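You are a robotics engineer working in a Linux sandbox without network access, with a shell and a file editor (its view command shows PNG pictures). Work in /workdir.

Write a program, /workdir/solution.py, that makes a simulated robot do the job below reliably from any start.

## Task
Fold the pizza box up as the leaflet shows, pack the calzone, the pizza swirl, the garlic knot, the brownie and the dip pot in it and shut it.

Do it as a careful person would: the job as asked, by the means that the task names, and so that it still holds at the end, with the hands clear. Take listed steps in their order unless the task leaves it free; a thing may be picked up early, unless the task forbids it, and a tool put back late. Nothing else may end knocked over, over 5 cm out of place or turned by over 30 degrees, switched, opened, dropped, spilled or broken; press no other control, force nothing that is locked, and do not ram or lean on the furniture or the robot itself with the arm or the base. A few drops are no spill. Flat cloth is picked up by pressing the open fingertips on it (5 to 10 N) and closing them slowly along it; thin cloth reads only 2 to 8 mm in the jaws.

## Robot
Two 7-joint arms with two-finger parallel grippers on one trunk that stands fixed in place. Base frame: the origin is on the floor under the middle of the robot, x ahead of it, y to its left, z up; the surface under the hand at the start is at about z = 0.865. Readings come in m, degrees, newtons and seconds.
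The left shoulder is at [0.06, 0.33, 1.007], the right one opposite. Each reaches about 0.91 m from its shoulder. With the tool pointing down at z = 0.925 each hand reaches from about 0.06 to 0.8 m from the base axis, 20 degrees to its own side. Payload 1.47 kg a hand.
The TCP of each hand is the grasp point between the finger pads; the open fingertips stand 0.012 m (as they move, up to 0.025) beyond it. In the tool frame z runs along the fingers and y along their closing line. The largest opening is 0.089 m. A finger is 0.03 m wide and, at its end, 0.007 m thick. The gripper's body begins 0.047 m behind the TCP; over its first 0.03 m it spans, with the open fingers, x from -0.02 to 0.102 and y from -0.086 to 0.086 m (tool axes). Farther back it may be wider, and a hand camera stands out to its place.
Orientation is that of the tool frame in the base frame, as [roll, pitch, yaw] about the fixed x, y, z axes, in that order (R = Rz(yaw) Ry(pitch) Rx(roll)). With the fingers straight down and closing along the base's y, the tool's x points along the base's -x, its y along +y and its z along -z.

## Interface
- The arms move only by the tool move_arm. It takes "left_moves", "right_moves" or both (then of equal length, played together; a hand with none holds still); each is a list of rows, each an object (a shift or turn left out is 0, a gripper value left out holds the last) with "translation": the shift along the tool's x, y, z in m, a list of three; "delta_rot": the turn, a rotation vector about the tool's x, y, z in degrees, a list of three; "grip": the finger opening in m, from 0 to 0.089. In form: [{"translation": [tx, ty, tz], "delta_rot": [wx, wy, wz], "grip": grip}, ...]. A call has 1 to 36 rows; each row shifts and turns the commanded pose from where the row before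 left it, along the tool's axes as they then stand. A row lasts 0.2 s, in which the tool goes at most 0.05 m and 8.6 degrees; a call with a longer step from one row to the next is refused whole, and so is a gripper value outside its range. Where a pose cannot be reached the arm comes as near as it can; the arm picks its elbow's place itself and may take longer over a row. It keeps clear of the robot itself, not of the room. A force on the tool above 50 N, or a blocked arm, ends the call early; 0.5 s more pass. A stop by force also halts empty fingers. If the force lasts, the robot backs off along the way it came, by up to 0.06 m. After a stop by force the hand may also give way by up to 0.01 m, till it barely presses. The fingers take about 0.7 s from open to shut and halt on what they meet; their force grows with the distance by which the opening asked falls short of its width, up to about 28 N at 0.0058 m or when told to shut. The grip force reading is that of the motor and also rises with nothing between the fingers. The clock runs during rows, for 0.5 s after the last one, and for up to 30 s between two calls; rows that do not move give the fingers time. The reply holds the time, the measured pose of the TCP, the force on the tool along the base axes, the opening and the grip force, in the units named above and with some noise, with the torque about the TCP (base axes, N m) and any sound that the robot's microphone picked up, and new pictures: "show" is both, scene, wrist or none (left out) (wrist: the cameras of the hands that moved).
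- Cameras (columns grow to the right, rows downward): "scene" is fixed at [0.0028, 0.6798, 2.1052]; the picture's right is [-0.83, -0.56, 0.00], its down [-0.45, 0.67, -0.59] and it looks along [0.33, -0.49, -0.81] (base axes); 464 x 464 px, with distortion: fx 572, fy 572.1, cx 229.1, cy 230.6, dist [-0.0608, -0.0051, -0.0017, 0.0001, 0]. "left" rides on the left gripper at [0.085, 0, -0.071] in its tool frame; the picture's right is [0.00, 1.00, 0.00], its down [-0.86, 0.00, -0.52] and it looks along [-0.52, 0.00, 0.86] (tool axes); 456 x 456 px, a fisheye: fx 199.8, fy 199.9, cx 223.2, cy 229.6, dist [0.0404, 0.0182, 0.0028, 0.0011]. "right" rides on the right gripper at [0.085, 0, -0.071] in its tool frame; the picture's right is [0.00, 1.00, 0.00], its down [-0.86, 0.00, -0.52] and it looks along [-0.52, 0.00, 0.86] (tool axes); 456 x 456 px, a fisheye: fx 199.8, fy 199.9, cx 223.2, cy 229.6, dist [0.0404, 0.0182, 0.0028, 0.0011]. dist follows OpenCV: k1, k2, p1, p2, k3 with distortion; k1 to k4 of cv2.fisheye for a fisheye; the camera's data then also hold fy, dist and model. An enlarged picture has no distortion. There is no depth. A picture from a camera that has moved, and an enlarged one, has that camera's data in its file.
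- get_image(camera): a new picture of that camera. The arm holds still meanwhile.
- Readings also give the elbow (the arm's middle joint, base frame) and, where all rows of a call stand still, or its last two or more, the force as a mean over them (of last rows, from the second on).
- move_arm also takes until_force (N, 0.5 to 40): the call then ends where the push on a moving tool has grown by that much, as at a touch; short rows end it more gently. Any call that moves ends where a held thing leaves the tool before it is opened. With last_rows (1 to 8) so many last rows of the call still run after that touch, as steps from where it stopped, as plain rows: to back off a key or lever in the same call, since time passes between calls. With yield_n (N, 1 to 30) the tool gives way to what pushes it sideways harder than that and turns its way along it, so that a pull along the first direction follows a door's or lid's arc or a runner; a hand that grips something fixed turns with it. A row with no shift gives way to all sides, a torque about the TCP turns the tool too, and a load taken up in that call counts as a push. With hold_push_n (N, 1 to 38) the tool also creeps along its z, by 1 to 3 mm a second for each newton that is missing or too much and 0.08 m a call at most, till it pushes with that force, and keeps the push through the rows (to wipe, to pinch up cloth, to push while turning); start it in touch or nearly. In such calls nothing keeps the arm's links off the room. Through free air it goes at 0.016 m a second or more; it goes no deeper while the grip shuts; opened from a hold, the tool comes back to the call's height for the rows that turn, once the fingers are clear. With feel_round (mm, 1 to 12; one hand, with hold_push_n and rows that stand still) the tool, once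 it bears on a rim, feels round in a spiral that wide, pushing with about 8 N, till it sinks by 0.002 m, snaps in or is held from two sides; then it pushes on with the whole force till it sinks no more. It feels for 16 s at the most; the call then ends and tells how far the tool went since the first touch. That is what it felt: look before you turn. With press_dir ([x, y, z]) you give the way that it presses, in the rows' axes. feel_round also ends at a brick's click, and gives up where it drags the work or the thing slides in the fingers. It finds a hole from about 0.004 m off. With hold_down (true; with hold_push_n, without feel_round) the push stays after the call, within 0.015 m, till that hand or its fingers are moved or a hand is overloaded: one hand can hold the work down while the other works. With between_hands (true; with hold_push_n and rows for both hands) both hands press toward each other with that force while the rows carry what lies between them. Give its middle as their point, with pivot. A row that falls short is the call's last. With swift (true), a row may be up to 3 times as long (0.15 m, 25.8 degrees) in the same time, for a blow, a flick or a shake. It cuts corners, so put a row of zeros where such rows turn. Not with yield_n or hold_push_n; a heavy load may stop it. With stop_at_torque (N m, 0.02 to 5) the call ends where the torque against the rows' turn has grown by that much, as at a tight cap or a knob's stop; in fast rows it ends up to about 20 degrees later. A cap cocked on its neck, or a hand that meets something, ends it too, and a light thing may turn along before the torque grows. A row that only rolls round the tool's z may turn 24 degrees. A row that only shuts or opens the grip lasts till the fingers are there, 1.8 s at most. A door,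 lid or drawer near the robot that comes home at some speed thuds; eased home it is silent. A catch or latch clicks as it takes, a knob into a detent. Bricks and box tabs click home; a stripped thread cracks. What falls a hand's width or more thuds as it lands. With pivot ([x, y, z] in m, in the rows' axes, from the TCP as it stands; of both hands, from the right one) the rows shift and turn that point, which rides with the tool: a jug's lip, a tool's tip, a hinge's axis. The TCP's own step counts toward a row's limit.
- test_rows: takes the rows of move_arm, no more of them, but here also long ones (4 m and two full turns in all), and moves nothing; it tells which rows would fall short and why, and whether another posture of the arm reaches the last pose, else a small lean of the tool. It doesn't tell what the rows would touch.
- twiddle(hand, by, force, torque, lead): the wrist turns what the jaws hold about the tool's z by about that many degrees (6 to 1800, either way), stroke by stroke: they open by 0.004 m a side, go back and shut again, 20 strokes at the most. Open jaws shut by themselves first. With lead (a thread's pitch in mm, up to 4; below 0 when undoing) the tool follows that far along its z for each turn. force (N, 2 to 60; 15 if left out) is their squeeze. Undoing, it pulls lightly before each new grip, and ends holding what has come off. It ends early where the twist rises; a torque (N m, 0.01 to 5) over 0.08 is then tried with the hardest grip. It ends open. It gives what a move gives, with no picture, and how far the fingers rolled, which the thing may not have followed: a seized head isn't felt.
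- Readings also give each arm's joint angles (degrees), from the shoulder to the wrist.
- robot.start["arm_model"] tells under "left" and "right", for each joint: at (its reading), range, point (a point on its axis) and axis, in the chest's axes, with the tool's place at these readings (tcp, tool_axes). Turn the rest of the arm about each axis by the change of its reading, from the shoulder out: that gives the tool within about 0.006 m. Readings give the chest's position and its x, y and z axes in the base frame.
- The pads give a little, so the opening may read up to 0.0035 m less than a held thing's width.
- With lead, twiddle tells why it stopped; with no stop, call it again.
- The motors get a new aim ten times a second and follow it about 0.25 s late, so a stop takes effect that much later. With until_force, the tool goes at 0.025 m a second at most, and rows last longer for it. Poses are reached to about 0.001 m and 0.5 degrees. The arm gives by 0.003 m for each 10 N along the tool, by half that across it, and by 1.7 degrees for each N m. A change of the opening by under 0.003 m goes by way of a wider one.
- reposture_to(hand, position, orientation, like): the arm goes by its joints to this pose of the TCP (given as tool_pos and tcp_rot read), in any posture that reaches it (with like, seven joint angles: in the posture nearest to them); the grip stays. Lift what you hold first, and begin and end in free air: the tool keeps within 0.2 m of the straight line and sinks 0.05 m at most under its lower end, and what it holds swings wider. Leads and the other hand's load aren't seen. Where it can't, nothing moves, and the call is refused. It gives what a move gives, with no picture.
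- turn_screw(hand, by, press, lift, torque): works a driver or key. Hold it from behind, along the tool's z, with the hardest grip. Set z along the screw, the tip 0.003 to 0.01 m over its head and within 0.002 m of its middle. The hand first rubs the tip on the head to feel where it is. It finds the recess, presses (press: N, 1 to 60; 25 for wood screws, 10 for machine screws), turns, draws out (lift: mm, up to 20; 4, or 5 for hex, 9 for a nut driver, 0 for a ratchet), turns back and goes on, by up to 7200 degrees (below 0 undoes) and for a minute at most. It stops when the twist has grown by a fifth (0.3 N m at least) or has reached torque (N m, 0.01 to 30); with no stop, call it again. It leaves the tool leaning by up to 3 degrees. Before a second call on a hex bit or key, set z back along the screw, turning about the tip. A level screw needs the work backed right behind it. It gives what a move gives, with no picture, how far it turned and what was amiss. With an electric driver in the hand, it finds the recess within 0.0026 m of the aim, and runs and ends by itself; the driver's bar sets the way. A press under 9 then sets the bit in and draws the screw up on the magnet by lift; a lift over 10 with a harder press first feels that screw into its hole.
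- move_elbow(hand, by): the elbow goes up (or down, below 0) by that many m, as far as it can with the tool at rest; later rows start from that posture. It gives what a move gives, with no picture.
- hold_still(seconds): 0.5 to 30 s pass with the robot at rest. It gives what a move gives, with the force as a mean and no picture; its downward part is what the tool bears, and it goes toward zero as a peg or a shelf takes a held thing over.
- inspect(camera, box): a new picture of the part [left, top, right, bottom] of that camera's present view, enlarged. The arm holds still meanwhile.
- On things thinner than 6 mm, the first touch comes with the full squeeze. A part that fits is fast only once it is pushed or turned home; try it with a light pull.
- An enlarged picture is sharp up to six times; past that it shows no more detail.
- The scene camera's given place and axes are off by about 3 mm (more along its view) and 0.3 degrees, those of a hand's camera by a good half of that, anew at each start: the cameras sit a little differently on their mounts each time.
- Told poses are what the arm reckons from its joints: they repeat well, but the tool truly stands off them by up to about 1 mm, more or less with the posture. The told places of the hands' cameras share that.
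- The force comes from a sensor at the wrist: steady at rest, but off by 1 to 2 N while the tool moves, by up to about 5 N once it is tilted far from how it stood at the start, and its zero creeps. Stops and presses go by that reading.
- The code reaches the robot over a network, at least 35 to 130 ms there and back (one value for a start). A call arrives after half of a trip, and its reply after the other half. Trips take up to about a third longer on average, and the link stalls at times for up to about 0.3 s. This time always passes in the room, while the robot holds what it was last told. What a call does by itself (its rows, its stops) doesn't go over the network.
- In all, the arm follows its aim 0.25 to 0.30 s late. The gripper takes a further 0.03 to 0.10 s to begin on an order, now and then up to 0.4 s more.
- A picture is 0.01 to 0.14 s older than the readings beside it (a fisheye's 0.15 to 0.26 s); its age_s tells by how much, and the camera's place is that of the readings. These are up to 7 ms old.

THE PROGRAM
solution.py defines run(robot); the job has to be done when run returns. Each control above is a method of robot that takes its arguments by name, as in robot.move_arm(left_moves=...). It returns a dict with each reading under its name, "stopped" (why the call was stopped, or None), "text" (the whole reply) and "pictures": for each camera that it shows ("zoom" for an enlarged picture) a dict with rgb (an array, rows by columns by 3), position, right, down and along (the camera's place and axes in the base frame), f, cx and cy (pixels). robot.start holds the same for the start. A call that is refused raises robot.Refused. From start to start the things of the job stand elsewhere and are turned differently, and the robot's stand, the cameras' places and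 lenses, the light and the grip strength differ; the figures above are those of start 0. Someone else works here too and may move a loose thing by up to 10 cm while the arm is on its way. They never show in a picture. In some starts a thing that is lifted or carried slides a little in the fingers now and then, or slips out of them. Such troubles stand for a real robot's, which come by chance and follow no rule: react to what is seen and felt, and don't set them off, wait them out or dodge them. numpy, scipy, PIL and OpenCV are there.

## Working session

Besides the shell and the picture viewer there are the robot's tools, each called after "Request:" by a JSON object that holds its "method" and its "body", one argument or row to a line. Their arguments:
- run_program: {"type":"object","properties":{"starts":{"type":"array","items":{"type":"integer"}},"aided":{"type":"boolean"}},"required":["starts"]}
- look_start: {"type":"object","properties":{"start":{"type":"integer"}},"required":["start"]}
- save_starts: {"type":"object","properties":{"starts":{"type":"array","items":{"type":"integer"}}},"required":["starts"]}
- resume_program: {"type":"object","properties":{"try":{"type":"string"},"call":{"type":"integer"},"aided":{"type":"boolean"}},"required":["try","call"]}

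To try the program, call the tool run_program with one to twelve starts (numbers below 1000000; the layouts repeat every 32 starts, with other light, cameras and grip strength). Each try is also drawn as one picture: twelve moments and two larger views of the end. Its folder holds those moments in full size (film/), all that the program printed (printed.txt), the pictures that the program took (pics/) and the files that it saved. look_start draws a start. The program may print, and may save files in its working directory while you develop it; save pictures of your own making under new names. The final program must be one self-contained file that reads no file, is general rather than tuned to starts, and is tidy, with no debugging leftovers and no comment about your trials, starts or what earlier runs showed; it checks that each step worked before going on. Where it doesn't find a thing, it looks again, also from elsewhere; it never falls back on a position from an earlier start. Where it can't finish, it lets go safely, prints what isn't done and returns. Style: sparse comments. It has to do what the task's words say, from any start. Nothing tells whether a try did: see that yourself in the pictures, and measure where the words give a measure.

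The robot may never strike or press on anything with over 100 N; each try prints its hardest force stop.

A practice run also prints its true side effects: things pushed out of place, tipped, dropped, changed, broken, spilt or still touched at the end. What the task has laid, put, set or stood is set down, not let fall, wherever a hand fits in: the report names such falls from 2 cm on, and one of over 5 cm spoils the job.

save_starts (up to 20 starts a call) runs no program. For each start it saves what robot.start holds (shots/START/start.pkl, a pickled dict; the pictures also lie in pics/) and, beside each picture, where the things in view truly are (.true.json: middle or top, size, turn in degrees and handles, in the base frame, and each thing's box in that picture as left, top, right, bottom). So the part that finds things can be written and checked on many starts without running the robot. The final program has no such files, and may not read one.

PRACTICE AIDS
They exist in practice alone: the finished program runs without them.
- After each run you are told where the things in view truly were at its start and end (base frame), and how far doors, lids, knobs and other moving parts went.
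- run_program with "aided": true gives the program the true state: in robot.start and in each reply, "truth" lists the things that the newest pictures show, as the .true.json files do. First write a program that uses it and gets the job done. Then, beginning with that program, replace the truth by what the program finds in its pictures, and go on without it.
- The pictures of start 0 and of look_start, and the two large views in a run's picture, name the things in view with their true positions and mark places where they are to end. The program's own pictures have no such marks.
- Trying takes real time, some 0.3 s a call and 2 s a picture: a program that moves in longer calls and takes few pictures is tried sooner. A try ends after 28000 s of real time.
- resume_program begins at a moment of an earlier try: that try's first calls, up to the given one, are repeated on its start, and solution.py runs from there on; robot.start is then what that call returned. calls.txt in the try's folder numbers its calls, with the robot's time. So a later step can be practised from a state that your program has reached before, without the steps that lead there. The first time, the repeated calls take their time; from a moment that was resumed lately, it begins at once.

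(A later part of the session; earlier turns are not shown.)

```bash
cd /workdir && sed -n 1,290p src/e_job.py
```

```text
# ---------------------------------------------------------------- the job

BOARD = 12
SLOTS = {'calzone': (4, 0), 'pizza swirl': (55, -36), 'garlic knot': (-45, -36), 'brownie': (-45, 36), 'dip pot': (55, 36)}


def sided(hand, lean_x=0, lean_out=0):
    """Jaws closing along X, the camera on the hand's own side."""
    return 270 * hand, lean_x, lean_out * hand


def lid_point(angle, along, above, y):
    """A point of the lid while it stands in line with the back wall."""
    return 91.6 + along * cos(angle) - above * sin(angle), y, 1.5 + along * sin(angle) + above * cos(angle)


class Job:
    def __init__(self, robot):
        self.robot, self.arms = robot, Arms(robot)
        self.angles, self.views, self.food = {}, [], {}
        self.white, self.mounts = {}, {hand: np.zeros(6) for hand in ARM}

    # Looking

    def view(self, hand, picture=None):
        arms = self.arms
        picture = picture or self.robot.get_image(camera=ARM[hand])['pictures'][ARM[hand]]
        view = View(picture, [(*arms.tool(h), arms.gap(h)) for h in ARM], self.white.get(hand))
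        view.mount(self.mounts[hand], arms.tool(hand)[1])
        self.white[hand] = view.white
        return view

    def stand_back(self, x=20, height=165):
        arms = self.arms
        arms.move({hand: arms.over(hand, At((x, 115 * hand, height), sided(hand, 0, 4)), height) for hand in ARM})
        for hand in ARM:
            arms.unwind(hand)

    def look(self, *hinges, x=20, height=165):
        """Find the box anew with both hand cameras, and the angles of the hinges (name, least, most)."""
        arms = self.arms
        for more, span in ((0, 14), (0, 130), (60, 200)):
            if span != 130:
                self.stand_back(x, height + more)
                self.views = [self.view(hand) for hand in ARM]
            pose, match = fit_pose(self.views, self.angles, arms.frame, span, span / 4)
            for name, low, high in hinges:
                self.angles[name] = fit_hinge(self.views, self.angles, pose, name, low, high)
            pose, match = fit_pose(self.views, self.angles, pose, 3, 1)
            if match > .42:
                arms.frame = pose
                return match
        raise Failed('the box is not to be seen')

    def likeliest(self, *options):
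        """The set of hinge angles that fits the last pictures best."""
        return max(options, key=lambda angles: fit_pose(self.views, {**self.angles, **angles}, self.arms.frame, 2, .5)[1])

    def survey(self):
        arms = self.arms
        self.views = [self.view(hand, self.robot.start['pictures'][ARM[hand]]) for hand in ARM]
        arms.frame = fit_pose(self.views[1:], {}, vec(480, -180, 0), 200, 45)[0]
        shots = []
        for _ in range(4):
            earlier = [(hand, view, arms.tool(hand)[1], fit_pose([view], {}, arms.frame)[0])
                       for hand, view in zip(ARM, self.views)]
            before = arms.frame
            self.look()
            shots = earlier + [(hand, view, arms.tool(hand)[1], fit_pose([view], {}, arms.frame)[0])
                               for hand, view in zip(ARM, self.views)]
            if np.abs(arms.frame - before).max() < 9:
                break
            arms.move({hand: [At((0, 125 * hand, 180), (180 * hand, 0, 4 * hand))] for hand in ARM})
            self.views = [self.view(hand) for hand in ARM]
        arms.frame, self.mounts = calibrate(shots)
        lane = find_lane([view for _, view, _, _ in shots], arms.frame)
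        if lane is None:
            raise Failed("the table's edge is not to be seen")
        self.front_edge, self.right_edge, self.things = lane
        arms.elbow_room = max(115, -185 - self.right_edge)
        return True

    # Folding

    def hold_and_reach(self, worker, start, hold_x, force, bias=0):
        """The other hand pins the card down at hold_x while the worker goes to its start."""
        arms, holder = self.arms, -worker
        pin = [At((hold_x, 36 * holder, z), sided(holder, 0, 22), floor=6, rows=rows) for z, rows in ((24, 1), (0, 3))]
        arms.move({holder: arms.over(holder, pin[0], 100) + pin[1:], worker: arms.over(worker, start, 100)})
        arms.press(holder, force, (0, bias * worker))

    def crease(self, hand, name, x, push, top, dip, hold_x):
        """Catch a flat panel by its edge, turn it over past upright, and let it spring back."""
        arms, (hinge, edge) = self.arms, np.percentile(np.abs(PANELS[name][3])[:, 1], (0, 100))
        width, far = edge - hinge, np.linalg.norm((to_world(arms.frame, (x, hand * edge, 0)) - shoulder(hand))[:2])

        def at(out, z, rows=1):
            return At((x, hand * (hinge + out), z), sided(hand, np.interp(far, (690, 780), (-6, -28))), 0, NARROW_SIDE, rows)

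        def face(angle):
            r = width - 7
            return r * cos(angle) + 1.5 * sin(angle), 1.5 + r * sin(angle) - 1.5 * cos(angle)

        def catch(r):
            arms.go(hand, at(width + 7, 6, 3))
            idle = arms.read(hand, 'force')
            for _ in range(3):
                arms.go(hand, at(width + 7, -4), until_force=3, step=2)
                z = arms.tip(hand, NARROW_SIDE)[2]
                if z < 3:
                    break
            else:
                raise Failed('something lies under the finger')
            arms.go(hand, at(r, z, 8), *[at(r * cos(a), z + r * sin(a), 2) for a in range(6, 61, 6)])
            if np.linalg.norm(arms.read(hand, 'force') - idle) > 5:
                return True
            arms.go(hand, at(width + 7, 50, 2))
            return False

        self.hold_and_reach(hand, at(width + 7, 20), hold_x, 28, .15)
        if self.angles.get(name, 0) > 50:
            z = .55 * width
        elif any(catch(width - push - more) for more in (0, 3, 5)):
            z = arms.tip(hand, NARROW_SIDE)[2] - 2.5
        else:
            return
        out, down = face(top)
        arms.go(hand, at(15, z, 3), at(6, z + 1, 2), *[at(*face(a), 2) for a in [*range(100, top, 10), top]],
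                at(out + .2 * dip, down - dip, 4))
        arms.wait(8)
        arms.go(hand, *[at(*face(a), 2) for a in range(top, 60, -10)], at(24, 70))

    def raise_side(self, hand):
        name, ears = f'{ARM[hand]} side', [f'{ARM[hand]} {end} ear' for end in ('front', 'back')]
        self.crease(hand, name, -10, 10, 150, 17, -10)
        self.angles.update({name: 92, **{ear: -37 for ear in ears}})
        self.look((name, 0, 120), *[(ear, -60, 20) for ear in ears])
        return self.angles[name] > 80

    def slide(self, target):
        """Carry the box over the table by its right side wall."""
        arms, start = self.arms, self.arms.frame.copy()
        if (np.abs(target - start) < (14, 14, 5)).all():
            return True
        lean = np.interp(max(start[0], target[0]), (440, 560), (8, -8))

        def at(z, gap, rows=3):
            return At((0, -86.5, z), (-180, lean, 0), gap, rows=rows, rigid=True)

        arms.move({RIGHT: arms.over(RIGHT, at(70, 36), 120), LEFT: [At((-30, 230, 200), sided(LEFT, 0, 10))]})
        arms.go(RIGHT, at(26, 36), at(26, 0, 4))
        if arms.gap(RIGHT) > 1.2:
            way = []
            for share in np.linspace(0, 1, 13):
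                arms.frame = start + (target - start) * (share ** 1.5, share ** .7, share ** .7)
                way.append(at(27, 0, 2).resolve(RIGHT, arms.frame))
            arms.go(RIGHT, *way, at(26, 0, 2))
        arms.go(RIGHT, at(26, 36, 4), at(80, 36))
        self.look()
        return (np.abs(target - arms.frame) < (14, 14, 5)).all()

    def fold_ear(self, hand, end, hold):
        arms, name = self.arms, f"{ARM[hand]} {'back' if end > 0 else 'front'} ear"

        def at(out, inward, lean=20, z=15, rows=2):
            return At((end * (88.2 + out), hand * (86.5 - inward), z), sided(hand, -6 * end, lean), rows=rows, floor=6)

        if hold:
            self.hold_and_reach(hand, at(48, -64), 0, 15)
        else:
            arms.go(hand, *arms.over(hand, at(48, -64), 70))
        arms.go(hand, at(48, -40), at(51, -20), at(51, 0), at(45, 16), at(34, 27), at(18, 35), at(0, 42, 5),
                at(-18, 44, 5, 11), at(-27, 31, 5, 11, 3))
        arms.wait(4 if end > 0 else 1.5)
        arms.go(hand, at(-20, 45, 5), at(25, 45, 5, rows=3), at(25, 45, 5, 70))
        self.angles[name] = 88
        return name

    def fold_ears(self, hand):
        ears = [self.fold_ear(hand, 1, True), self.fold_ear(hand, -1, False)]
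        self.look((f'{ARM[hand]} side', 70, 110), *[(ear, -50, 130) for ear in ears])
        return all(self.angles[ear] > 70 for ear in ears)

    def square_sides(self):
        arms = self.arms

        def at(hand, y, z, rows=1):
            return At((-40, hand * y, z), sided(hand, -6), 0, NARROW_SIDE, rows)

        arms.move({hand: arms.over(hand, at(hand, 108, 36), 80) for hand in ARM})
        arms.move({hand: [at(hand, 86.5, 36, 8), at(hand, 86.5, 36), at(hand, 104, 36, 6), at(hand, 104, 80)] for hand in ARM})
        sides = [f'{side} side' for side in ARM.values()]
        self.look(*[(side, 70, 110) for side in sides], *[(f'{side} front ear', 60, 120) for side in ARM.values()])
        return all(self.angles[side] > 86 for side in sides)

    def roll_front(self):
        arms, hand, y, clicks = self.arms, LEFT, 18, self.arms.clicks

        def back(x, z, rows):
            return At((x, y, z), sided(hand, -10, 16), 0, (0, 13.3 * hand, -20), rows)

        def tip(x, z, rows=2):
            return At((x, y, z), sided(hand, 0, 12), 0, (0, 6.5 * hand, 0), rows)

        def jaw(x, z, gap, lean=0, finger=1):
            return At((x, y, z), sided(hand, lean, 10), gap, (0, finger * hand * gap / 2, 0), 3)

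        def over_wall(x, z, gap=0, rows=3):
            return At((x, y, z), sided(hand, 0, 8), gap, rows=rows)

        standing = self.angles.get('front', 0)
        if standing < 25:
            self.hold_and_reach(hand, back(-208, 30, 1), 60, 22)
            arms.go(hand, back(-202, 1.5, 3), back(-187, 1.5, 6),
                    *[back(-91.6 - 95.5 * cos(a), 1.5 + 95.5 * sin(a), 2) for a in (4, 8, 12, 16, 22, 28, 34, 40, 46, 54, 62, 70)])
            arms.go(hand, tip(-110, 80), tip(-94, 84, 3),
                    *[tip(-88 + 37 * sin(a) - 3 * cos(a), 51 + 36 * cos(a)) for a in range(15, 91, 15)])
            arms.insist(hand, [jaw(-52, 51, gap, 8) for gap in (0, 25, 52)] + [jaw(-52, 50, 52, -22), jaw(-52, 42, 50, -22)])
        elif standing < 80:
            self.hold_and_reach(hand, jaw(-145, 70, 85, -30, -1), 60, 22)
            arms.insist(hand, [jaw(*pose, -1) for pose in (
                (-140, 30, 85, -30), (-112, 38, 85, -30), (-92, 42, 85, -30), (-92, 42, 50, -28), (-92, 32, 45, -22), (-93, 22, 45, -22))])
        else:
            self.hold_and_reach(hand, over_wall(-86, 70, 36), 60, 22)
            arms.insist(hand, [over_wall(-86, 13, 36, 6)])
        if standing < 80:
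            arms.insist(hand, [jaw(*pose) for pose in (
                (-53, 32, 48, -22), (-57, 23, 42, -16), (-63, 16, 33, -7),
                (-66, 12, 29), (-70, 12, 24), (-74, 13, 20), (-79, 14, 15), (-84, 15, 10), (-88, 15, 0))])
        if arms.gap(hand) > 10.5 or standing > 80:
            arms.insist(hand, [over_wall(-87, 13, max(22, arms.gap(hand)), 4), over_wall(-88, 15, 0, 5)])
        jammed, wide = arms.gap(hand) > 18, arms.gap(hand) + 21
        arms.insist(hand, [over_wall(-88, 15, wide, 6), over_wall(-88, 70, wide)])
        if not jammed:
            arms.insist(hand, [over_wall(-86, 70, 0, 4), over_wall(-86, 60)])
            arms.go(hand, over_wall(-86, 40, rows=1), until_force=15)
        self.angles.update(front=89, rim=84, inner=95)
        self.look()
        self.angles.update(self.likeliest(dict(front=89), *[dict(front=a, rim=a, inner=a) for a in range(0, 51, 10)]))
        return self.angles['front'] == 89 and arms.clicks > clicks

    def fold_wing(self, hand):
        name = f'{ARM[hand]} wing'
        self.crease(hand, name, 202, 13, 166, 0, 195)
        self.angles[name] = 94
        self.look((name, 0, 120), x=110)
        return self.angles[name] > 89

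    def raise_lid(self):
        """The right hand lifts the lid by its wing; the left one then turns the flap in."""
        arms = self.arms
        lean, slant = np.interp(arms.frame[0], (435, 540), (14, -4)), self.angles['right wing'] - 90

        def wing(angle, gap=0, above=22, rows=2):
            att = attitude_of(rot(Y, -angle) @ attitude(-180, lean, slant), RIGHT)
            return At(lid_point(angle, 115, above, above * sin(slant) - 82.2), att, gap, rows=rows, rigid=True)

        def flap(angle, y=52, gap=0, rows=2):
            point = lid_point(88, 220.4, 0, y) + 30 * vec(cos(88 + angle), 0, sin(88 + angle))
            return At(point, (272 - angle, 0, 85), gap, rows=rows, rigid=True)

        self.hold_and_reach(RIGHT, wing(0, 30, 60), 10, 20)
        arms.go(RIGHT, wing(0, 30, rows=3), wing(0, rows=4))
        arms.go(RIGHT, *[wing(a) for a in (5, *range(10, 81, 10), 88)])
        arms.go(LEFT, *arms.over(LEFT, flap(0, 130, 50), 200))
        arms.go(LEFT, flap(0, 52, 50, 4), flap(0, rows=5))
        arms.go(LEFT, *[flap(a) for a in (*range(10, 71, 10), 76, 82, 88)])
        arms.wait(6)
        arms.go(LEFT, *[flap(a) for a in (80, 70, 60, 52)], flap(52, 52, 30, 3), flap(52, 130, 30, 3))
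        arms.go(RIGHT, *[wing(a) for a in (80, 70, 60, 50, 42)], wing(42, 30, rows=4), wing(42, 30, 70, 3))
        self.angles.update(back=30, lid=0, flap=50)
        self.look(('back', 0, 70), ('lid', -20, 30), ('flap', 0, 100), height=200)
        return self.angles['flap'] > 35

    def place(self, x, inside, *needs):
        """A pose square to the table near x, at least so far inside its front edge.

        For each need (from X, to X, Y) nothing else stands nearer than Y on the box's left.
        """
        x = np.clip(x, self.front_edge + inside, self.front_edge + 225)
        ahead, aside = (self.things - (x, 0)).T
        free = [aside[(ahead > first) & (ahead < last)].min(initial=np.inf) - room for first, last, room in needs]
        return vec(x, min(max(-175, self.right_edge + 200), *free), 0)

    # Packing

    def spy(self, hand, middle, support=BOARD, span=150):
        """Note the food that a hand's camera shows round a point of the base frame."""
        view = self.view(hand)
```

```bash
cd /workdir && sed -n 290,560p src/e_job.py
```

```text
        view = self.view(hand)
        window = (max(middle[0] - span, self.front_edge - 10), min(middle[0] + span, self.front_edge + 330),
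                  middle[1] - span, middle[1] + span)
        found = find_food(view, window, support)
        self.food.update(found)
        return view, found

    def search(self, name):
        arms = self.arms
        self.park(RIGHT)
        lane_end = self.things[:, 1].min(initial=arms.frame[1] + 400)
        for y in (lane_end + 170, arms.frame[1] + 30, lane_end + 340, lane_end + 40):
            spot = vec(self.front_edge + 50, y, TABLE + 185)
            arms.go(LEFT, arms.rise(LEFT, 150), At(to_local(arms.frame, spot), (180, 0, 0), 80))
            if name in self.spy(LEFT, spot + 100 * X, span=260)[1]:
                return
        raise Failed(f'the {name} is not to be seen')

    def park(self, hand, beyond=0):
        spot = (-10, -235, 200) if hand == RIGHT else (-60, max(beyond, 0) + 310, 220)
        if np.linalg.norm(self.arms.tip(hand) - spot) > 60:
            self.arms.go(hand, self.arms.rise(hand, 150), At(spot, (180 * hand, 0, 0), 60))

    def grasp_yaw(self, name):
        """The hand's yaw (box frame, near 180) at which its fingers have the most room beside a food."""
        frame, food = self.arms.frame, FOODS[name]
        middle = to_local(frame, self.food[name].point)
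        others = [to_local(frame, seen.point) for other, seen in self.food.items() if other != name]
        period = 180 if food.length > food.width else 90 if food.shape > 2 else 15
        first = (self.food[name].yaw - frame[2]) % period if period > 15 else 0

        def merit(yaw):
            pads = [middle + rot(Z, yaw) @ vec(x, y * (food.width / 2 + 14), 0) for x in (-12, 12) for y in (-1, 1)]
            gaps = [np.linalg.norm((pad - other)[:2]) - 30 for pad in pads for other in others]
            gaps += [abs(np.abs(pad[:2]).max() - 87) - 9 for pad in pads]
            return min(*gaps, 5) - abs(yaw - 180) / 30

        return max(90 + (np.arange(first, 180, period) - 90) % 180, key=merit)

    def aim_at(self, hand, name):
        """Look from straight above and from over the jaws. Gives the food's foot and the hand's attitude."""
        arms, food = self.arms, FOODS[name]
        for _ in range(4):
            att = (self.grasp_yaw(name) - 360 * (hand == RIGHT), 0, 0)
            rough = to_local(arms.frame, self.food[name].point)
            arms.go(hand, arms.rise(hand, 90), At((*rough[:2], 105), att, food.width + 30, (85, 0, 0)))
            above, first = self.spy(hand, self.food[name].point)
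            if name not in first:
                break
            att = (self.grasp_yaw(name) - 360 * (hand == RIGHT), 0, 0)
            rough = to_local(arms.frame, first[name].point)
            arms.go(hand, At((*rough[:2], 72), att, food.width + 30))
            aslant, second = self.spy(hand, first[name].point, span=90)
            if name in second:
                point, miss = crossing(above.eye, first[name].point, aslant.eye, second[name].point)
                foot = to_local(arms.frame, point) - food.height * Z
                turned = (first[name].yaw - second[name].yaw + 45) % 90 - 45 if food.shape > 2 else 0
                if miss < 5 and -8 < foot[2] < 28 and abs(turned) < 15:
                    return foot, att
        self.food.pop(name)
        return None

    def holds(self, hand):
        """Whether the fingers squeeze something; a weak reading is taken again."""
        forces = [self.arms.read(hand, 'finger_force')]
        while len(forces) < 3 and np.mean(forces) < 1.2:
            self.arms.wait(.5)
            forces.append(self.arms.read(hand, 'finger_force'))
        return np.mean(forces) > .5

    def pick(self, hand, name, foot, att):
        """Close on a food in small steps, no harder than it takes to lift it."""
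        arms, food = self.arms, FOODS[name]
        low, wide = max(foot[2], 0) + 4, food.width + 13

        def at(z, gap, rows=2):
            return At((*foot[:2], z), att, gap, rows=rows)

        arms.go(hand, at(low + 28, wide))
        if arms.go(hand, at(low, wide), until_force=3, step=4):
            low = arms.tip(hand)[2] + 3
            if low > foot[2] + 14:
                arms.go(hand, at(75, wide))
                return None
        for gap in food.width - food.squeeze + 4.3 * np.arange(3, -2, -1):
            arms.go(hand, at(low, gap))
            if gap < food.width - food.squeeze + 1 and self.holds(hand):
                return low - max(foot[2], 0), gap
        arms.go(hand, at(low, wide, 3), at(75, wide))
        return None

    def pack(self, name):
        arms, food = self.arms, FOODS[name]
        if name not in self.food:
            self.search(name)
        slot, start = vec(*SLOTS[name], 3), to_local(arms.frame, self.food[name].point)
        hand = min(ARM, key=lambda h: max(650, *[np.linalg.norm((to_world(arms.frame, p) - shoulder(h))[:2]) - 15 * h
                                                 for p in (start, slot)]) - h)
        self.park(-hand, start[1])
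        arms.go(hand, arms.rise(hand, 125))
        arms.unwind(hand)
        aimed = self.aim_at(hand, name)
        held = aimed and self.pick(hand, name, *aimed)
        if not held:
            return False
        (foot, att), (grip_height, gap) = aimed, held
        turned = sided(hand) if food.length > food.width else (180 * hand, 0, 0)

        def at(point, z, att=turned, rows=1):
            aim = At((*point[:2], z + grip_height), att, gap, rows=rows).resolve(hand, arms.frame, arms.elbow_room)
            return aim._replace(gap=None)

        def carry(*way, **options):
            arms.go(hand, *way, **options)
            return self.holds(hand)

        gate = slot + (foot - slot) * min(1, (135 - slot[1]) / max(foot[1] - slot[1], 1e-6))
        try:
            kept = carry(at(foot, max(foot[2], 0) + 10, att, rows=3)) and carry(at(foot, 41, att), at(gate, 41), step=28)
            if kept and np.abs(foot[:2]).max() > 100:
                self.glance(hand)
                arms.insist(hand, [at(gate, 55, rows=2), at(slot, 55)], step=25)
            kept = kept and carry(at(slot, 30, rows=2))
        finally:
            self.set_down(hand, grip_height + 2.5, food.width + 7)
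        self.food.pop(name)
        return name in self.packed(hand) and kept

    def set_down(self, hand, lowest, gap):
        """Lower the fingertips till something bears them or they are that low, open, and rise."""
        arms = self.arms

        def at(z, gap=None, rows=1):
            aim = arms.aims[hand]
            return Aim(aim.tcp + (z - arms.tip(hand)[2]) * Z, aim.att, gap, rows)

        arms.go(hand, at(lowest), until_force=3, step=4)
        z = arms.tip(hand)[2]
        arms.insist(hand, [at(z + 1, gap, 4), at(max(z + 30, 75), gap, 4)])

    def glance(self, hand):
        """Check with one camera, from where it is, that the box has not been moved."""
        views = [self.view(hand)]
        pose, match = fit_pose(views, self.angles, self.arms.frame, 6, 2)
        if match < .4:
            pose, match = fit_pose(views, self.angles, self.arms.frame, 130, 32)
        if match >= .4 and np.abs(pose - self.arms.frame).max() > 7:
            self.arms.frame = pose

    def packed(self, hand):
        """The foods that lie in the box, where neither the flap nor the wings will meet them."""
        arms, names = self.arms, []
        arms.go(hand, arms.rise(hand, 110), At((-70, 0, 125), (180 * hand, 0, 0), 80))
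        self.glance(hand)
        for name, seen in self.spy(hand, arms.frame, 3)[1].items():
            food, (x, y, _) = FOODS[name], to_local(arms.frame, seen.point)
            half = np.abs(rot(Z, seen.yaw - arms.frame[2])[:2, :2]) @ (food.length - food.width, 0) / 2 + food.width / 2
            if x - half[0] > -74 and x + half[0] < 88 and abs(y) + half[1] < 77:
                names.append(name)
        return names

    def check_food(self):
        hand = min(ARM, key=lambda h: np.linalg.norm(self.arms.tip(h)))
        self.park(-hand)
        self.food.clear()
        packed = self.packed(hand)
        return all([self.pack(name) for name in FOODS if name not in packed])

    # Shutting

    def shut(self):
        """The right hand draws the lid over; the left one holds the box and then tucks the flap in."""
        arms, y = self.arms, -30

        def wall(z, gap, rows=3):
            return At((-88.2, 25 + .47 * z, z), (90, 0, 25), gap, rows=rows, rigid=True)

        def hook(angle, out=0):
            point = vec(*lid_point(angle, 220.4, -1.5, y)) + out * X
            return At(point, (-180, -8 * (90 - angle) / 60, -10), 0, (-15.2, 0, -18), 2)

        def top(angle, along, rows=2):
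            point = 91.6 - along * cos(angle) + 1.5 * sin(angle), y, 50.2 + along * sin(angle) + 1.5 * cos(angle)
            return At(point, (-180, 0, -12), 0, NARROW_SIDE, rows)

        def stop(x, z):
            return At((x, 0, z), (0, -25, 0), 70, NARROW_SIDE, 3)

        def tuck(x, z):
            return At((x, 20, z), (0, -10, 20), 0, NARROW_SIDE, 3)

        rest = int(self.angles['back'])
        arms.move({LEFT: arms.over(LEFT, wall(80, 22), 130), RIGHT: [arms.rise(RIGHT, 200), hook(75, 60)]})
        arms.go(LEFT, wall(32, 22), wall(32, 0))
        arms.go(RIGHT, *arms.over(RIGHT, hook(rest, 25), 200), *[hook(a) for a in np.linspace(rest, 86, 8)], top(88, 140))
        arms.wait(3)
        arms.go(RIGHT, *[top(t, 140, 1) for t in (98, 108, 118)])
        arms.insist(LEFT, [wall(32, 22), wall(75, 22), At((-150, 40, 80), (0, -15, 15), 70), stop(-110, 35), stop(-93.5, 35)])
        arms.go(RIGHT, *[top(t, 140, 1) for t in (108, 98)], top(85, 110), top(70, 105), top(60, 100))
        if arms.go(RIGHT, top(50, 95), top(42, 90), top(36, 85), top(30, 80), until_force=12):
            raise Failed('the lid catches on something')
        arms.go(RIGHT, top(25, 65, 3), top(20, 50, 3))
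        arms.go(LEFT, stop(-122, 40), tuck(-125, 80), *[tuck(*p) for p in ((-108, 80), (-104, 78), (-97, 71), (-88, 63), (-76, 57))])
        arms.go(RIGHT, top(24, 70, 3), *[top(t, 80, 3) for t in (18, 12, 6)], top(2, 80))
        arms.go(LEFT, tuck(-110, 62), tuck(-130, 120))
        arms.go(RIGHT, top(-1.5, 80, 3))
        arms.wait(6)
        arms.go(RIGHT, top(10, 80, 6), top(40, 95, 3))
        self.angles.update(back=88, lid=92, flap=86)
        self.look(height=200)
        ajar = [dict(back=back, lid=lid, flap=50) for back, lid in ((80, 86), (64, 83), (55, 50), (42, 20), (30, 0))]
        self.angles.update(self.likeliest(dict(back=88), *ajar))
        return self.angles['back'] == 88

    def let_go(self):
        """Open whatever is pinched, and take both hands straight up."""
        arms = self.arms
        for hand in ARM:
            arms.settle(hand)
            if arms.gap(hand) > 1.2 and self.holds(hand):
                arms.insist(hand, [arms.aims[hand]._replace(gap=arms.gap(hand) + 16, rows=4)])
            arms.insist(hand, [arms.rise(hand, 150)])

    def attempt(self, step, tries=3):
        upset = False
        for _ in range(tries):
            try:
                if upset:
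                    self.let_go()
                    self.look(height=200)
                    upset = False
                if step():
                    return True
            except (Failed, self.robot.Refused) as trouble:
                print(trouble)
                upset = True
        return False

    def steps(self):
        return [
            ('raise the right side', lambda: self.raise_side(RIGHT)),
            ('make room on the left', lambda: self.slide(self.place(485, 40, (-170, 170, 180), (170, 360, 135)))),
            ('raise the left side', lambda: self.raise_side(LEFT)),
            ('turn the left ears in', lambda: self.fold_ears(LEFT)),
            ('turn the right ears in', lambda: self.fold_ears(RIGHT)),
            ("bring the front wall to the table's edge", lambda: self.slide(self.place(min(435, self.front_edge + 160), 40, (-200, 360, 120), (175, 225, 170)))),
            ('square the sides', self.square_sides),
            ('roll the front wall over', self.roll_front),
            ('crease the right wing', lambda: self.fold_wing(RIGHT)),
            ('crease the left wing', lambda: self.fold_wing(LEFT)),
            ('slide the box onto the table', lambda: self.slide(self.place(480 if self.arms.elbow_room < 140 else 435, 108, (-110, 360, 115)))),
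            ('raise the lid and turn its flap in', self.raise_lid),
            *[(f'pack the {name}', lambda name=name: self.pack(name)) for name in FOODS],
            ('see that all the food is in', self.check_food),
            ('shut the lid', self.shut),
        ]
```

```bash
cd /workdir && ./mk 'devrun(robot)' && nproc && free -g
```

```text
2
               total        used        free      shared  buff/cache   available
Mem:               3           0           3           0           0           3
Swap:              0           0           0
```

Request:
{"method": "run_program", "body": {
  "starts": [0,23,31,9,27,22,33,34,35,36,38,40],
  "aided": true
}}

```text
start 0: the program ran to its end; ended at 586 s after 260 calls; force stops 0; side effects: none; picture: runs/049_start0/film.png
truly, at the start (base frame, m): pizza box middle [0.454, -0.167, 0.866], turned -86.0 degrees; calzone middle [0.4, 0.377, 0.888], turned 11.0 degrees; pizza box inside top [0.456, -0.167, 0.868], turned -86.0 degrees; pizza swirl middle [0.459, 0.229, 0.886], turned -79.0 degrees; garlic knot middle [0.377, 0.221, 0.888], turned -79.0 degrees; brownie middle [0.368, 0.299, 0.887], turned -79.0 degrees; dip pot middle [0.45, 0.308, 0.888], turned -79.0 degrees; serving board middle [0.408, 0.303, 0.871], turned -83.0 degrees; pizza box left side middle [0.446, -0.056, 0.866], turned to 0.0 degrees (shut 90.0, open 0.0); pizza box left front ear middle [0.329, -0.065, 0.866], turned to -0.0 degrees (shut 90.0, open 0.0); pizza box front wall middle [0.339, -0.175, 0.866], turned to -0.0 degrees (shut 90.0, open 0.0); pizza box wall top middle [0.311, -0.177, 0.866], turned to -0.0 degrees (shut 90.0, open 0.0); pizza box inner wall middle [0.285, -0.179, 0.866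], turned to -0.0 degrees (shut 90.0, open 0.0); pizza box left back ear middle [0.561, -0.048, 0.866], turned to 0.0 degrees (shut 90.0, open 0.0); pizza box back wall middle [0.57, -0.159, 0.866], turned to -0.0 degrees (shut 90.0, open 0.0); slice of bread middle [0.645, 0.24, 0.893], turned -80.0 degrees
truly, at the end (base frame, m): pizza box left lid wing middle [0.444, -0.07, 0.895], turned to 93.3 degrees (shut 90.0, open 0.0); pizza box right lid wing middle [0.436, -0.232, 0.895], turned to 92.5 degrees (shut 90.0, open 0.0); pizza box left side middle [0.44, -0.064, 0.891], turned to 90.1 degrees (shut 90.0, open 0.0); pizza box right side middle [0.432, -0.236, 0.891], turned to 91.4 degrees (shut 90.0, open 0.0); pizza box lid middle [0.443, -0.151, 0.913], turned to 93.3 degrees (shut 90.0, open 0.0); pizza box wall top middle [0.347, -0.146, 0.915], turned to 84.2 degrees (shut 90.0, open 0.0); pizza box back wall middle [0.528, -0.155, 0.891], turned to 87.4 degrees (shut 90.0, open 0.0); pizza box inner wall middle [0.351, -0.146, 0.892], turned to 94.9 degrees (shut 90.0, open 0.0); pizza box front wall middle [0.344, -0.146, 0.891], turned to 89.4 degrees (shut 90.0, open 0.0); slice of bread middle [0.645, 0.24, 0.893], turned -80.0 degrees; serving board middle [0.408, 0.303, 0.871], turned -83.0 degrees; wooden board middle [0.735, 0.22, 0.876], turned -2.0 degrees; bread roll middle [0.795, 0.21, 0.91]
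truly, parts that move: pizza box left side turns from 90 (shut) to 0 (open) degrees: 0 at the start, 0 to 158.2 on the way, 90.1 at the end; pizza box left front ear turns from 90 (shut) to 0 (open) degrees: -0 at the start, -70.2 to 156.5 on the way, 89.6 at the end; pizza box front wall turns from 90 (shut) to 0 (open) degrees: -0 at the start, -0 to 90.4 on the way, 89.4 at the end; pizza box wall top turns from 90 (shut) to 0 (open) degrees: -0 at the start, -0 to 91.6 on the way, 84.2 at the end; pizza box inner wall turns from 90 (shut) to 0 (open) degrees: -0 at the start, -0 to 109.3 on the way, 94.9 at the end; pizza box left back ear turns from 90 (shut) to 0 (open) degrees: 0 at the start, -70.1 to 153 on the way, 89.4 at the end; pizza box back wall turns from 90 (shut) to 0 (open) degrees: -0 at the start, -0.2 to 90.2 on the way, 87.4 at the end; pizza box right side turns from 90 (shut) to 0 (open) degrees: 0 at the start, 0 to 157.6 on the way, 91.4 at the end

start 23: the program ran to its end; ended at 621 s after 273 calls; force stops 0; side effects: calzone broken; picture: runs/049_start23/film.png
truly, at the start (base frame, m): pizza box middle [0.561, -0.266, 0.866], turned -105.0 degrees; calzone middle [0.495, 0.188, 0.888], turned 22.0 degrees; pizza box inside top [0.562, -0.266, 0.868], turned -105.0 degrees; pizza swirl middle [0.583, 0.055, 0.886], turned -68.0 degrees; garlic knot middle [0.505, 0.031, 0.888], turned -68.0 degrees; brownie middle [0.48, 0.105, 0.887], turned -68.0 degrees; dip pot middle [0.558, 0.131, 0.888], turned -68.0 degrees; pizza box inner wall middle [0.396, -0.222, 0.866], turned to -0.0 degrees (shut 90.0, open 0.0); pizza box wall top middle [0.422, -0.229, 0.866], turned to -0.0 degrees (shut 90.0,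 open 0.0); pizza box front wall middle [0.449, -0.236, 0.866], turned to -0.0 degrees (shut 90.0, open 0.0); pizza box left front ear middle [0.475, -0.129, 0.866], turned to -0.0 degrees (shut 90.0, open 0.0); pizza box right front ear middle [0.419, -0.342, 0.866], turned to -0.0 degrees (shut 90.0, open 0.0); serving board middle [0.518, 0.118, 0.871], turned -72.0 degrees; pizza box left side middle [0.589, -0.159, 0.866], turned to 0.0 degrees (shut 90.0, open 0.0); pizza box right side middle [0.532, -0.373, 0.866], turned to 0.0 degrees (shut 90.0, open 0.0)
truly, at the end (base frame, m): pizza box left lid wing middle [0.498, -0.14, 0.894], turned to 93.5 degrees (shut 90.0, open 0.0); pizza box right lid wing middle [0.492, -0.301, 0.894], turned to 94.5 degrees (shut 90.0, open 0.0); pizza box left side middle [0.495, -0.134, 0.891], turned to 90.1 degrees (shut 90.0, open 0.0); pizza box right side middle [0.489, -0.307, 0.891], turned to 89.3 degrees (shut 90.0, open 0.0); pizza box lid middle [0.498, -0.22, 0.913], turned to 92.0 degrees (shut 90.0, open 0.0); pizza box wall top middle [0.404, -0.217, 0.915], turned to 84.5 degrees (shut 90.0, open 0.0); pizza box back wall middle [0.584, -0.224, 0.891], turned to 88.9 degrees (shut 90.0, open 0.0); pizza box lid flap middle [0.411, -0.217, 0.892], turned to 88.0 degrees (shut 90.0, open 0.0); pizza box inner wall middle [0.407, -0.217, 0.892], turned to 94.6 degrees (shut 90.0, open 0.0); pizza box front wall middle [0.4, -0.217, 0.891], turned to 89.4 degrees (shut 90.0, open 0.0); serving board middle [0.518, 0.118, 0.871], turned -72.0 degrees; slice of bread middle [0.745, 0.04, 0.893], turned -80.0 degrees; wooden board middle [0.835, 0.02, 0.876], turned -2.0 degrees; bread roll middle [0.895, 0.01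, 0.91]
truly, parts that move: pizza box inner wall turns from 90 (shut) to 0 (open) degrees: -0 at the start, -0 to 109.1 on the way, 94.6 at the end; pizza box wall top turns from 90 (shut) to 0 (open) degrees: -0 at the start, -0 to 96.2 on the way, 84.5 at the end; pizza box front wall turns from 90 (shut) to 0 (open) degrees: -0 at the start, -0 to 90.5 on the way, 89.4 at the end; pizza box left front ear turns from 90 (shut) to 0 (open) degrees: -0 at the start, -62.1 to 157 on the way, 89.6 at the end; pizza box right front ear turns from 90 (shut) to 0 (open) degrees: -0 at the start, -65.2 to 158.2 on the way, 89.6 at the end; pizza box left side turns from 90 (shut) to 0 (open) degrees: 0 at the start, 0 to 155.9 on the way, 90.1 at the end; pizza box right side turns from 90 (shut) to 0 (open) degrees: 0 at the start, 0 to 156.7 on the way, 89.3 at the end; pizza box left back ear turns from 90 (shut) to 0 (open) degrees: 0 at the start, -62 to 151.8 on the way, 89.5 at the end

start 31: the program ran to its end; ended at 601 s after 263 calls; force stops 0; side effects: none; picture: runs/049_start31/film.png
truly, at the start (base frame, m): pizza box middle [0.53, -0.027, 0.866], turned -82.0 degrees; calzone middle [0.441, 0.408, 0.888], turned -7.0 degrees; pizza box inside top [0.532, -0.027, 0.868], turned -82.0 degrees; pizza swirl middle [0.453, 0.25, 0.886], turned -97.0 degrees; garlic knot middle [0.373, 0.267, 0.888], turned -97.0 degrees; brownie middle [0.388, 0.344, 0.887], turned -97.0 degrees; dip pot middle [0.468, 0.328, 0.888], turned -97.0 degrees; pizza box wall top middle [0.389, -0.047, 0.866], turned to -0.0 degrees (shut 90.0, open 0.0); pizza box front wall middle [0.416, -0.043, 0.866], turned to -0.0 degrees (shut 90.0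, open 0.0); pizza box inner wall middle [0.362, -0.051, 0.866], turned to 0.0 degrees (shut 90.0, open 0.0); pizza box left front ear middle [0.399, 0.066, 0.866], turned to -0.0 degrees (shut 90.0, open 0.0); serving board middle [0.427, 0.336, 0.871], turned -101.0 degrees; pizza box right front ear middle [0.429, -0.153, 0.866], turned to -0.0 degrees (shut 90.0, open 0.0); pizza box left side middle [0.515, 0.082, 0.866], turned to 0.0 degrees (shut 90.0, open 0.0); pizza box right side middle [0.546, -0.137, 0.866], turned to 0.0 degrees (shut 90.0, open 0.0); pizza box back wall middle [0.645, -0.011, 0.866], turned to -0.0 degrees (shut 90.0, open 0.0)
truly, at the end (base frame, m): pizza box left lid wing middle [0.49, -0.021, 0.894], turned to 94.1 degrees (shut 90.0, open 0.0); pizza box right lid wing middle [0.48, -0.183, 0.894], turned to 92.5 degrees (shut 90.0, open 0.0); pizza box left side middle [0.486, -0.015, 0.891], turned to 90.2 degrees (shut 90.0, open 0.0); pizza box right side middle [0.476, -0.188, 0.891], turned to 90.0 degrees (shut 90.0, open 0.0); pizza box lid middle [0.488, -0.102, 0.913], turned to 93.5 degrees (shut 90.0, open 0.0); pizza box wall top middle [0.393, -0.096, 0.915], turned to 82.9 degrees (shut 90.0, open 0.0); pizza box back wall middle [0.574, -0.107, 0.891], turned to 87.4 degrees (shut 90.0, open 0.0); pizza box lid flap middle [0.401, -0.097, 0.892], turned to 86.2 degrees (shut 90.0, open 0.0); pizza box inner wall middle [0.396, -0.097, 0.892], turned to 96.2 degrees (shut 90.0, open 0.0); pizza box front wall middle [0.389, -0.096, 0.891], turned to 89.4 degrees (shut 90.0, open 0.0); slice of bread middle [0.645, 0.29, 0.893], turned -80.0 degrees; serving board middle [0.427, 0.336, 0.871], turned -101.0 degrees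; wooden board middle [0.735, 0.27, 0.876], turned -2.0 degrees; bread roll middle [0.795, 0.26, 0.91]
truly, parts that move: pizza box wall top turns from 90 (shut) to 0 (open) degrees: -0 at the start, -0 to 91.4 on the way, 82.9 at the end; pizza box front wall turns from 90 (shut) to 0 (open) degrees: -0 at the start, -0 to 90.5 on the way, 89.4 at the end; pizza box inner wall turns from 90 (shut) to 0 (open) degrees: 0 at the start, 0 to 109.7 on the way, 96.2 at the end; pizza box left front ear turns from 90 (shut) to 0 (open) degrees: -0 at the start, -70.3 to 155.6 on the way, 89.6 at the end; pizza box right front ear turns from 90 (shut) to 0 (open) degrees: -0 at the start, -68.5 to 154.8 on the way, 89.6 at the end; pizza box left side turns from 90 (shut) to 0 (open) degrees: 0 at the start, 0 to 158.3 on the way, 90.2 at the end; pizza box right side turns from 90 (shut) to 0 (open) degrees: 0 at the start, 0 to 157.7 on the way, 90 at the end; pizza box back wall turns from 90 (shut) to 0 (open) degrees: -0 at the start, -0.2 to 90.5 on the way, 87.4 at the end

start 9: the program ran to its end; ended at 613 s after 271 calls; force stops 0; side effects: calzone broken; brownie broken; picture: runs/049_start9/film.png
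truly, at the start (base frame, m): pizza box middle [0.507, -0.07, 0.866], turned -82.0 degrees; calzone middle [0.394, 0.334, 0.888], turned 3.0 degrees; pizza box inside top [0.509, -0.07, 0.868], turned -82.0 degrees; pizza swirl middle [0.434, 0.18, 0.886], turned -87.0 degrees; garlic knot middle [0.352, 0.182, 0.888], turned -87.0 degrees; brownie middle [0.353, 0.26, 0.887], turned -87.0 degrees; dip pot middle [0.435, 0.26, 0.888], turned -87.0 degrees; pizza box front wall middle [0.392, -0.087, 0.866], turned to -0.0 degrees (shut 90.0, open 0.0); pizza box left side middle [0.491, 0.039, 0.866], turned to 0.0 degrees (shut 90.0, open 0.0); pizza box wall top middle [0.365, -0.091, 0.866], turned to -0.0 degrees (shut 90.0, open 0.0); pizza box left front ear middle [0.375, 0.022, 0.866], turned to -0.0 degrees (shut 90.0, open 0.0); pizza box inner wall middle [0.339, -0.095, 0.866], turned to 0.0 degrees (shut 90.0, open 0.0); pizza box right side middle [0.523, -0.18, 0.866], turned to 0.0 degrees (shut 90.0, open 0.0); pizza box back wall middle [0.622, -0.054, 0.866], turned to -0.0 degrees (shut 90.0, open 0.0); pizza box right front ear middle [0.407, -0.197, 0.866], turned to -0.0 degrees (shut 90.0, open 0.0); pizza box left back ear middle [0.605, 0.056, 0.866], turned to 0.0 degrees (shut 90.0, open 0.0)
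truly, at the end (base frame, m): pizza box left lid wing middle [0.484, -0.023, 0.894], turned to 94.5 degrees (shut 90.0, open 0.0); pizza box right lid wing middle [0.478, -0.185, 0.894], turned to 91.6 degrees (shut 90.0, open 0.0); pizza box left side middle [0.48, -0.017, 0.891], turned to 90.1 degrees (shut 90.0, open 0.0); pizza box right side middle [0.474, -0.19, 0.891], turned to 90.9 degrees (shut 90.0, open 0.0); pizza box lid middle [0.484, -0.104, 0.913], turned to 93.5 degrees (shut 90.0, open 0.0); pizza box wall top middle [0.389, -0.1, 0.915], turned to 83.9 degrees (shut 90.0, open 0.0); pizza box back wall middle [0.57, -0.107, 0.891], turned to 87.4 degrees (shut 90.0, open 0.0); pizza box lid flap middle [0.397, -0.101, 0.892], turned to 86.2 degrees (shut 90.0, open 0.0); pizza box inner wall middle [0.393, -0.1, 0.892], turned to 95.2 degrees (shut 90.0, open 0.0); pizza box front wall middle [0.385, -0.1, 0.891], turned to 89.4 degrees (shut 90.0, open 0.0); serving board middle [0.393, 0.26, 0.871], turned -91.0 degrees; slice of bread middle [0.645, 0.29, 0.893], turned -80.0 degrees; wooden board middle [0.735, 0.27, 0.876], turned -2.0 degrees; bread roll middle [0.795, 0.26, 0.91]
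truly, parts that move: pizza box front wall turns from 90 (shut) to 0 (open) degrees: -0 at the start, -0 to 90.3 on the way, 89.4 at the end; pizza box left side turns from 90 (shut) to 0 (open) degrees: 0 at the start, 0 to 158.6 on the way, 90.1 at the end; pizza box wall top turns from 90 (shut) to 0 (open) degrees: -0 at the start, -0 to 90.3 on the way, 83.9 at the end; pizza box left front ear turns from 90 (shut) to 0 (open) degrees: -0 at the start, -71.6 to 154.9 on the way, 89.6 at the end; pizza box inner wall turns from 90 (shut) to 0 (open) degrees: 0 at the start, 0 to 109.9 on the way, 95.2 at the end; pizza box right side turns from 90 (shut) to 0 (open) degrees: 0 at the start, 0 to 156.6 on the way, 90.9 at the end; pizza box back wall turns from 90 (shut) to 0 (open) degrees: -0 at the start, -0.4 to 90.5 on the way, 87.4 at the end; pizza box right front ear turns from 90 (shut) to 0 (open) degrees: -0 at the start, -64.7 to 159.3 on the way, 89.6 at the end

start 27: the program ran to its end; ended at 616 s after 279 calls; force stops 0; side effects: none; picture: runs/049_start27/film.png
truly, at the start (base frame, m): pizza box middle [0.48, -0.286, 0.866], turned -67.0 degrees; calzone middle [0.481, -0.045, 0.888], turned -180.0 degrees; pizza box inside top [0.481, -0.285, 0.868], turned -67.0 degrees; pizza swirl middle [0.45, 0.112, 0.886], turned 90.0 degrees; garlic knot middle [0.532, 0.104, 0.888], turned 90.0 degrees; brownie middle [0.526, 0.026, 0.887], turned 90.0 degrees; dip pot middle [0.445, 0.032, 0.888], turned 90.0 degrees; pizza box left side middle [0.436, -0.184, 0.866], turned to 0.0 degrees (shut 90.0, open 0.0); pizza box left front ear middle [0.328, -0.231, 0.866], turned to -0.0 degrees (shut 90.0, open 0.0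); serving board middle [0.486, 0.029, 0.871], turned 86.0 degrees; pizza box front wall middle [0.373, -0.332, 0.866], turned to -0.0 degrees (shut 90.0, open 0.0); pizza box left back ear middle [0.541, -0.139, 0.866], turned to 0.0 degrees (shut 90.0, open 0.0); pizza box wall top middle [0.348, -0.343, 0.866], turned to -0.0 degrees (shut 90.0, open 0.0); pizza box inner wall middle [0.323, -0.353, 0.866], turned to -0.0 degrees (shut 90.0, open 0.0); pizza box back wall middle [0.586, -0.24, 0.866], turned to -0.0 degrees (shut 90.0, open 0.0); pizza box right side middle [0.523, -0.387, 0.866], turned to 0.0 degrees (shut 90.0, open 0.0)
truly, at the end (base frame, m): pizza box inside top [0.436, -0.214, 0.868], turned -93.0 degrees; pizza box left lid wing middle [0.442, -0.134, 0.894], turned to 93.4 degrees (shut 90.0, open 0.0); pizza box right lid wing middle [0.434, -0.295, 0.894], turned to 95.2 degrees (shut 90.0, open 0.0); pizza box left side middle [0.438, -0.128, 0.891], turned to 89.9 degrees (shut 90.0, open 0.0); pizza box right side middle [0.43, -0.3, 0.891], turned to 91.4 degrees (shut 90.0, open 0.0); pizza box lid middle [0.441, -0.214, 0.913], turned to 93.5 degrees (shut 90.0, open 0.0); pizza box wall top middle [0.346, -0.21, 0.915], turned to 83.8 degrees (shut 90.0, open 0.0); pizza box back wall middle [0.527, -0.219, 0.891], turned to 87.4 degrees (shut 90.0, open 0.0); pizza box inner wall middle [0.349, -0.21, 0.892], turned to 95.3 degrees (shut 90.0, open 0.0); serving board middle [0.486, 0.029, 0.871], turned 86.0 degrees; pizza box front wall middle [0.342, -0.21, 0.891], turned to 89.4 degrees (shut 90.0, open 0.0); slice of bread middle [0.695, 0.09, 0.893], turned -80.0 degrees; wooden board middle [0.785, 0.07, 0.876], turned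 -2.0 degrees
truly, parts that move: pizza box left side turns from 90 (shut) to 0 (open) degrees: 0 at the start, 0 to 155.5 on the way, 89.9 at the end; pizza box left front ear turns from 90 (shut) to 0 (open) degrees: -0 at the start, -61 to 156.7 on the way, 89.6 at the end; pizza box front wall turns from 90 (shut) to 0 (open) degrees: -0 at the start, -0 to 90.4 on the way, 89.4 at the end; pizza box left back ear turns from 90 (shut) to 0 (open) degrees: 0 at the start, -60.9 to 153 on the way, 89.4 at the end; pizza box wall top turns from 90 (shut) to 0 (open) degrees: -0 at the start, -0 to 91.7 on the way, 83.8 at the end; pizza box inner wall turns from 90 (shut) to 0 (open) degrees: -0 at the start, -0 to 109.1 on the way, 95.3 at the end; pizza box back wall turns from 90 (shut) to 0 (open) degrees: -0 at the start, -0.2 to 90.1 on the way, 87.4 at the end; pizza box right side turns from 90 (shut) to 0 (open) degrees: 0 at the start, 0 to 157.7 on the way, 91.4 at the end

start 22: the program ran to its end; ended at 618 s after 281 calls; force stops 0; side effects: brownie broken; picture: runs/049_start22/film.png
truly, at the start (base frame, m): pizza box middle [0.443, -0.174, 0.866], turned -84.0 degrees; calzone middle [0.365, 0.169, 0.888], turned 4.0 degrees; pizza box inside top [0.445, -0.174, 0.868], turned -84.0 degrees; pizza swirl middle [0.406, 0.015, 0.886], turned -86.0 degrees; garlic knot middle [0.324, 0.018, 0.888], turned -86.0 degrees; brownie middle [0.324, 0.096, 0.887], turned -86.0 degrees; dip pot middle [0.406, 0.095, 0.888], turned -86.0 degrees; serving board middle [0.364, 0.096, 0.871], turned -90.0 degrees; pizza box front wall middle [0.328, -0.185, 0.866], turned to -0.0 degrees (shut 90.0, open 0.0); pizza box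 left side middle [0.432, -0.064, 0.866], turned to 0.0 degrees (shut 90.0, open 0.0); pizza box wall top middle [0.301, -0.188, 0.866], turned to -0.0 degrees (shut 90.0, open 0.0); pizza box left front ear middle [0.315, -0.076, 0.866], turned to -0.0 degrees (shut 90.0, open 0.0); pizza box inner wall middle [0.274, -0.191, 0.866], turned to 0.0 degrees (shut 90.0, open 0.0); slice of bread middle [0.595, 0.19, 0.893], turned -80.0 degrees; pizza box right front ear middle [0.337, -0.296, 0.866], turned to -0.0 degrees (shut 90.0, open 0.0); pizza box left back ear middle [0.547, -0.052, 0.866], turned to 0.0 degrees (shut 90.0, open 0.0)
truly, at the end (base frame, m): pizza box inside top [0.434, -0.18, 0.868], turned -91.0 degrees; pizza box right lid wing middle [0.436, -0.26, 0.893], turned to 95.0 degrees (shut 90.0, open 0.0); pizza box left lid wing middle [0.438, -0.099, 0.893], turned to 93.4 degrees (shut 90.0, open 0.0); pizza box right side middle [0.432, -0.266, 0.891], turned to 89.9 degrees (shut 90.0, open 0.0); pizza box left side middle [0.433, -0.093, 0.891], turned to 89.8 degrees (shut 90.0, open 0.0); pizza box lid middle [0.44, -0.18, 0.911], turned to 94.5 degrees (shut 90.0, open 0.0); pizza box wall top middle [0.344, -0.179, 0.915], turned to 86.3 degrees (shut 90.0, open 0.0); pizza box back wall middle [0.525, -0.181, 0.891], turned to 87.5 degrees (shut 90.0, open 0.0); pizza box inner wall middle [0.348, -0.179, 0.891], turned to 92.8 degrees (shut 90.0, open 0.0); pizza box lid flap middle [0.352, -0.179, 0.889], turned to 85.2 degrees (shut 90.0, open 0.0); pizza box front wall middle [0.341, -0.179, 0.891], turned to 89.4 degrees (shut 90.0, open 0.0); serving board middle [0.364, 0.096, 0.871], turned -90.0 degrees; slice of bread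 middle [0.595, 0.19, 0.893], turned -80.0 degrees; wooden board middle [0.685, 0.17, 0.876], turned -2.0 degrees; bread roll middle [0.745, 0.16, 0.91]
truly, parts that move: pizza box front wall turns from 90 (shut) to 0 (open) degrees: -0 at the start, -0 to 90.5 on the way, 89.4 at the end; pizza box left side turns from 90 (shut) to 0 (open) degrees: 0 at the start, 0 to 155.4 on the way, 89.8 at the end; pizza box wall top turns from 90 (shut) to 0 (open) degrees: -0 at the start, -0 to 92 on the way, 86.3 at the end; pizza box left front ear turns from 90 (shut) to 0 (open) degrees: -0 at the start, -60.5 to 155.4 on the way, 89.6 at the end; pizza box inner wall turns from 90 (shut) to 0 (open) degrees: 0 at the start, 0 to 110.2 on the way, 92.8 at the end; pizza box right front ear turns from 90 (shut) to 0 (open) degrees: -0 at the start, -69.4 to 155.7 on the way, 89.6 at the end; pizza box left back ear turns from 90 (shut) to 0 (open) degrees: 0 at the start, -60.4 to 154.5 on the way, 89.4 at the end; pizza box right side turns from 90 (shut) to 0 (open) degrees: 0 at the start, 0 to 157.9 on the way, 89.9 at the end

start 33: the program ran to its end; ended at 596 s after 270 calls; force stops 0; side effects: calzone broken; picture: runs/049_start33/film.png
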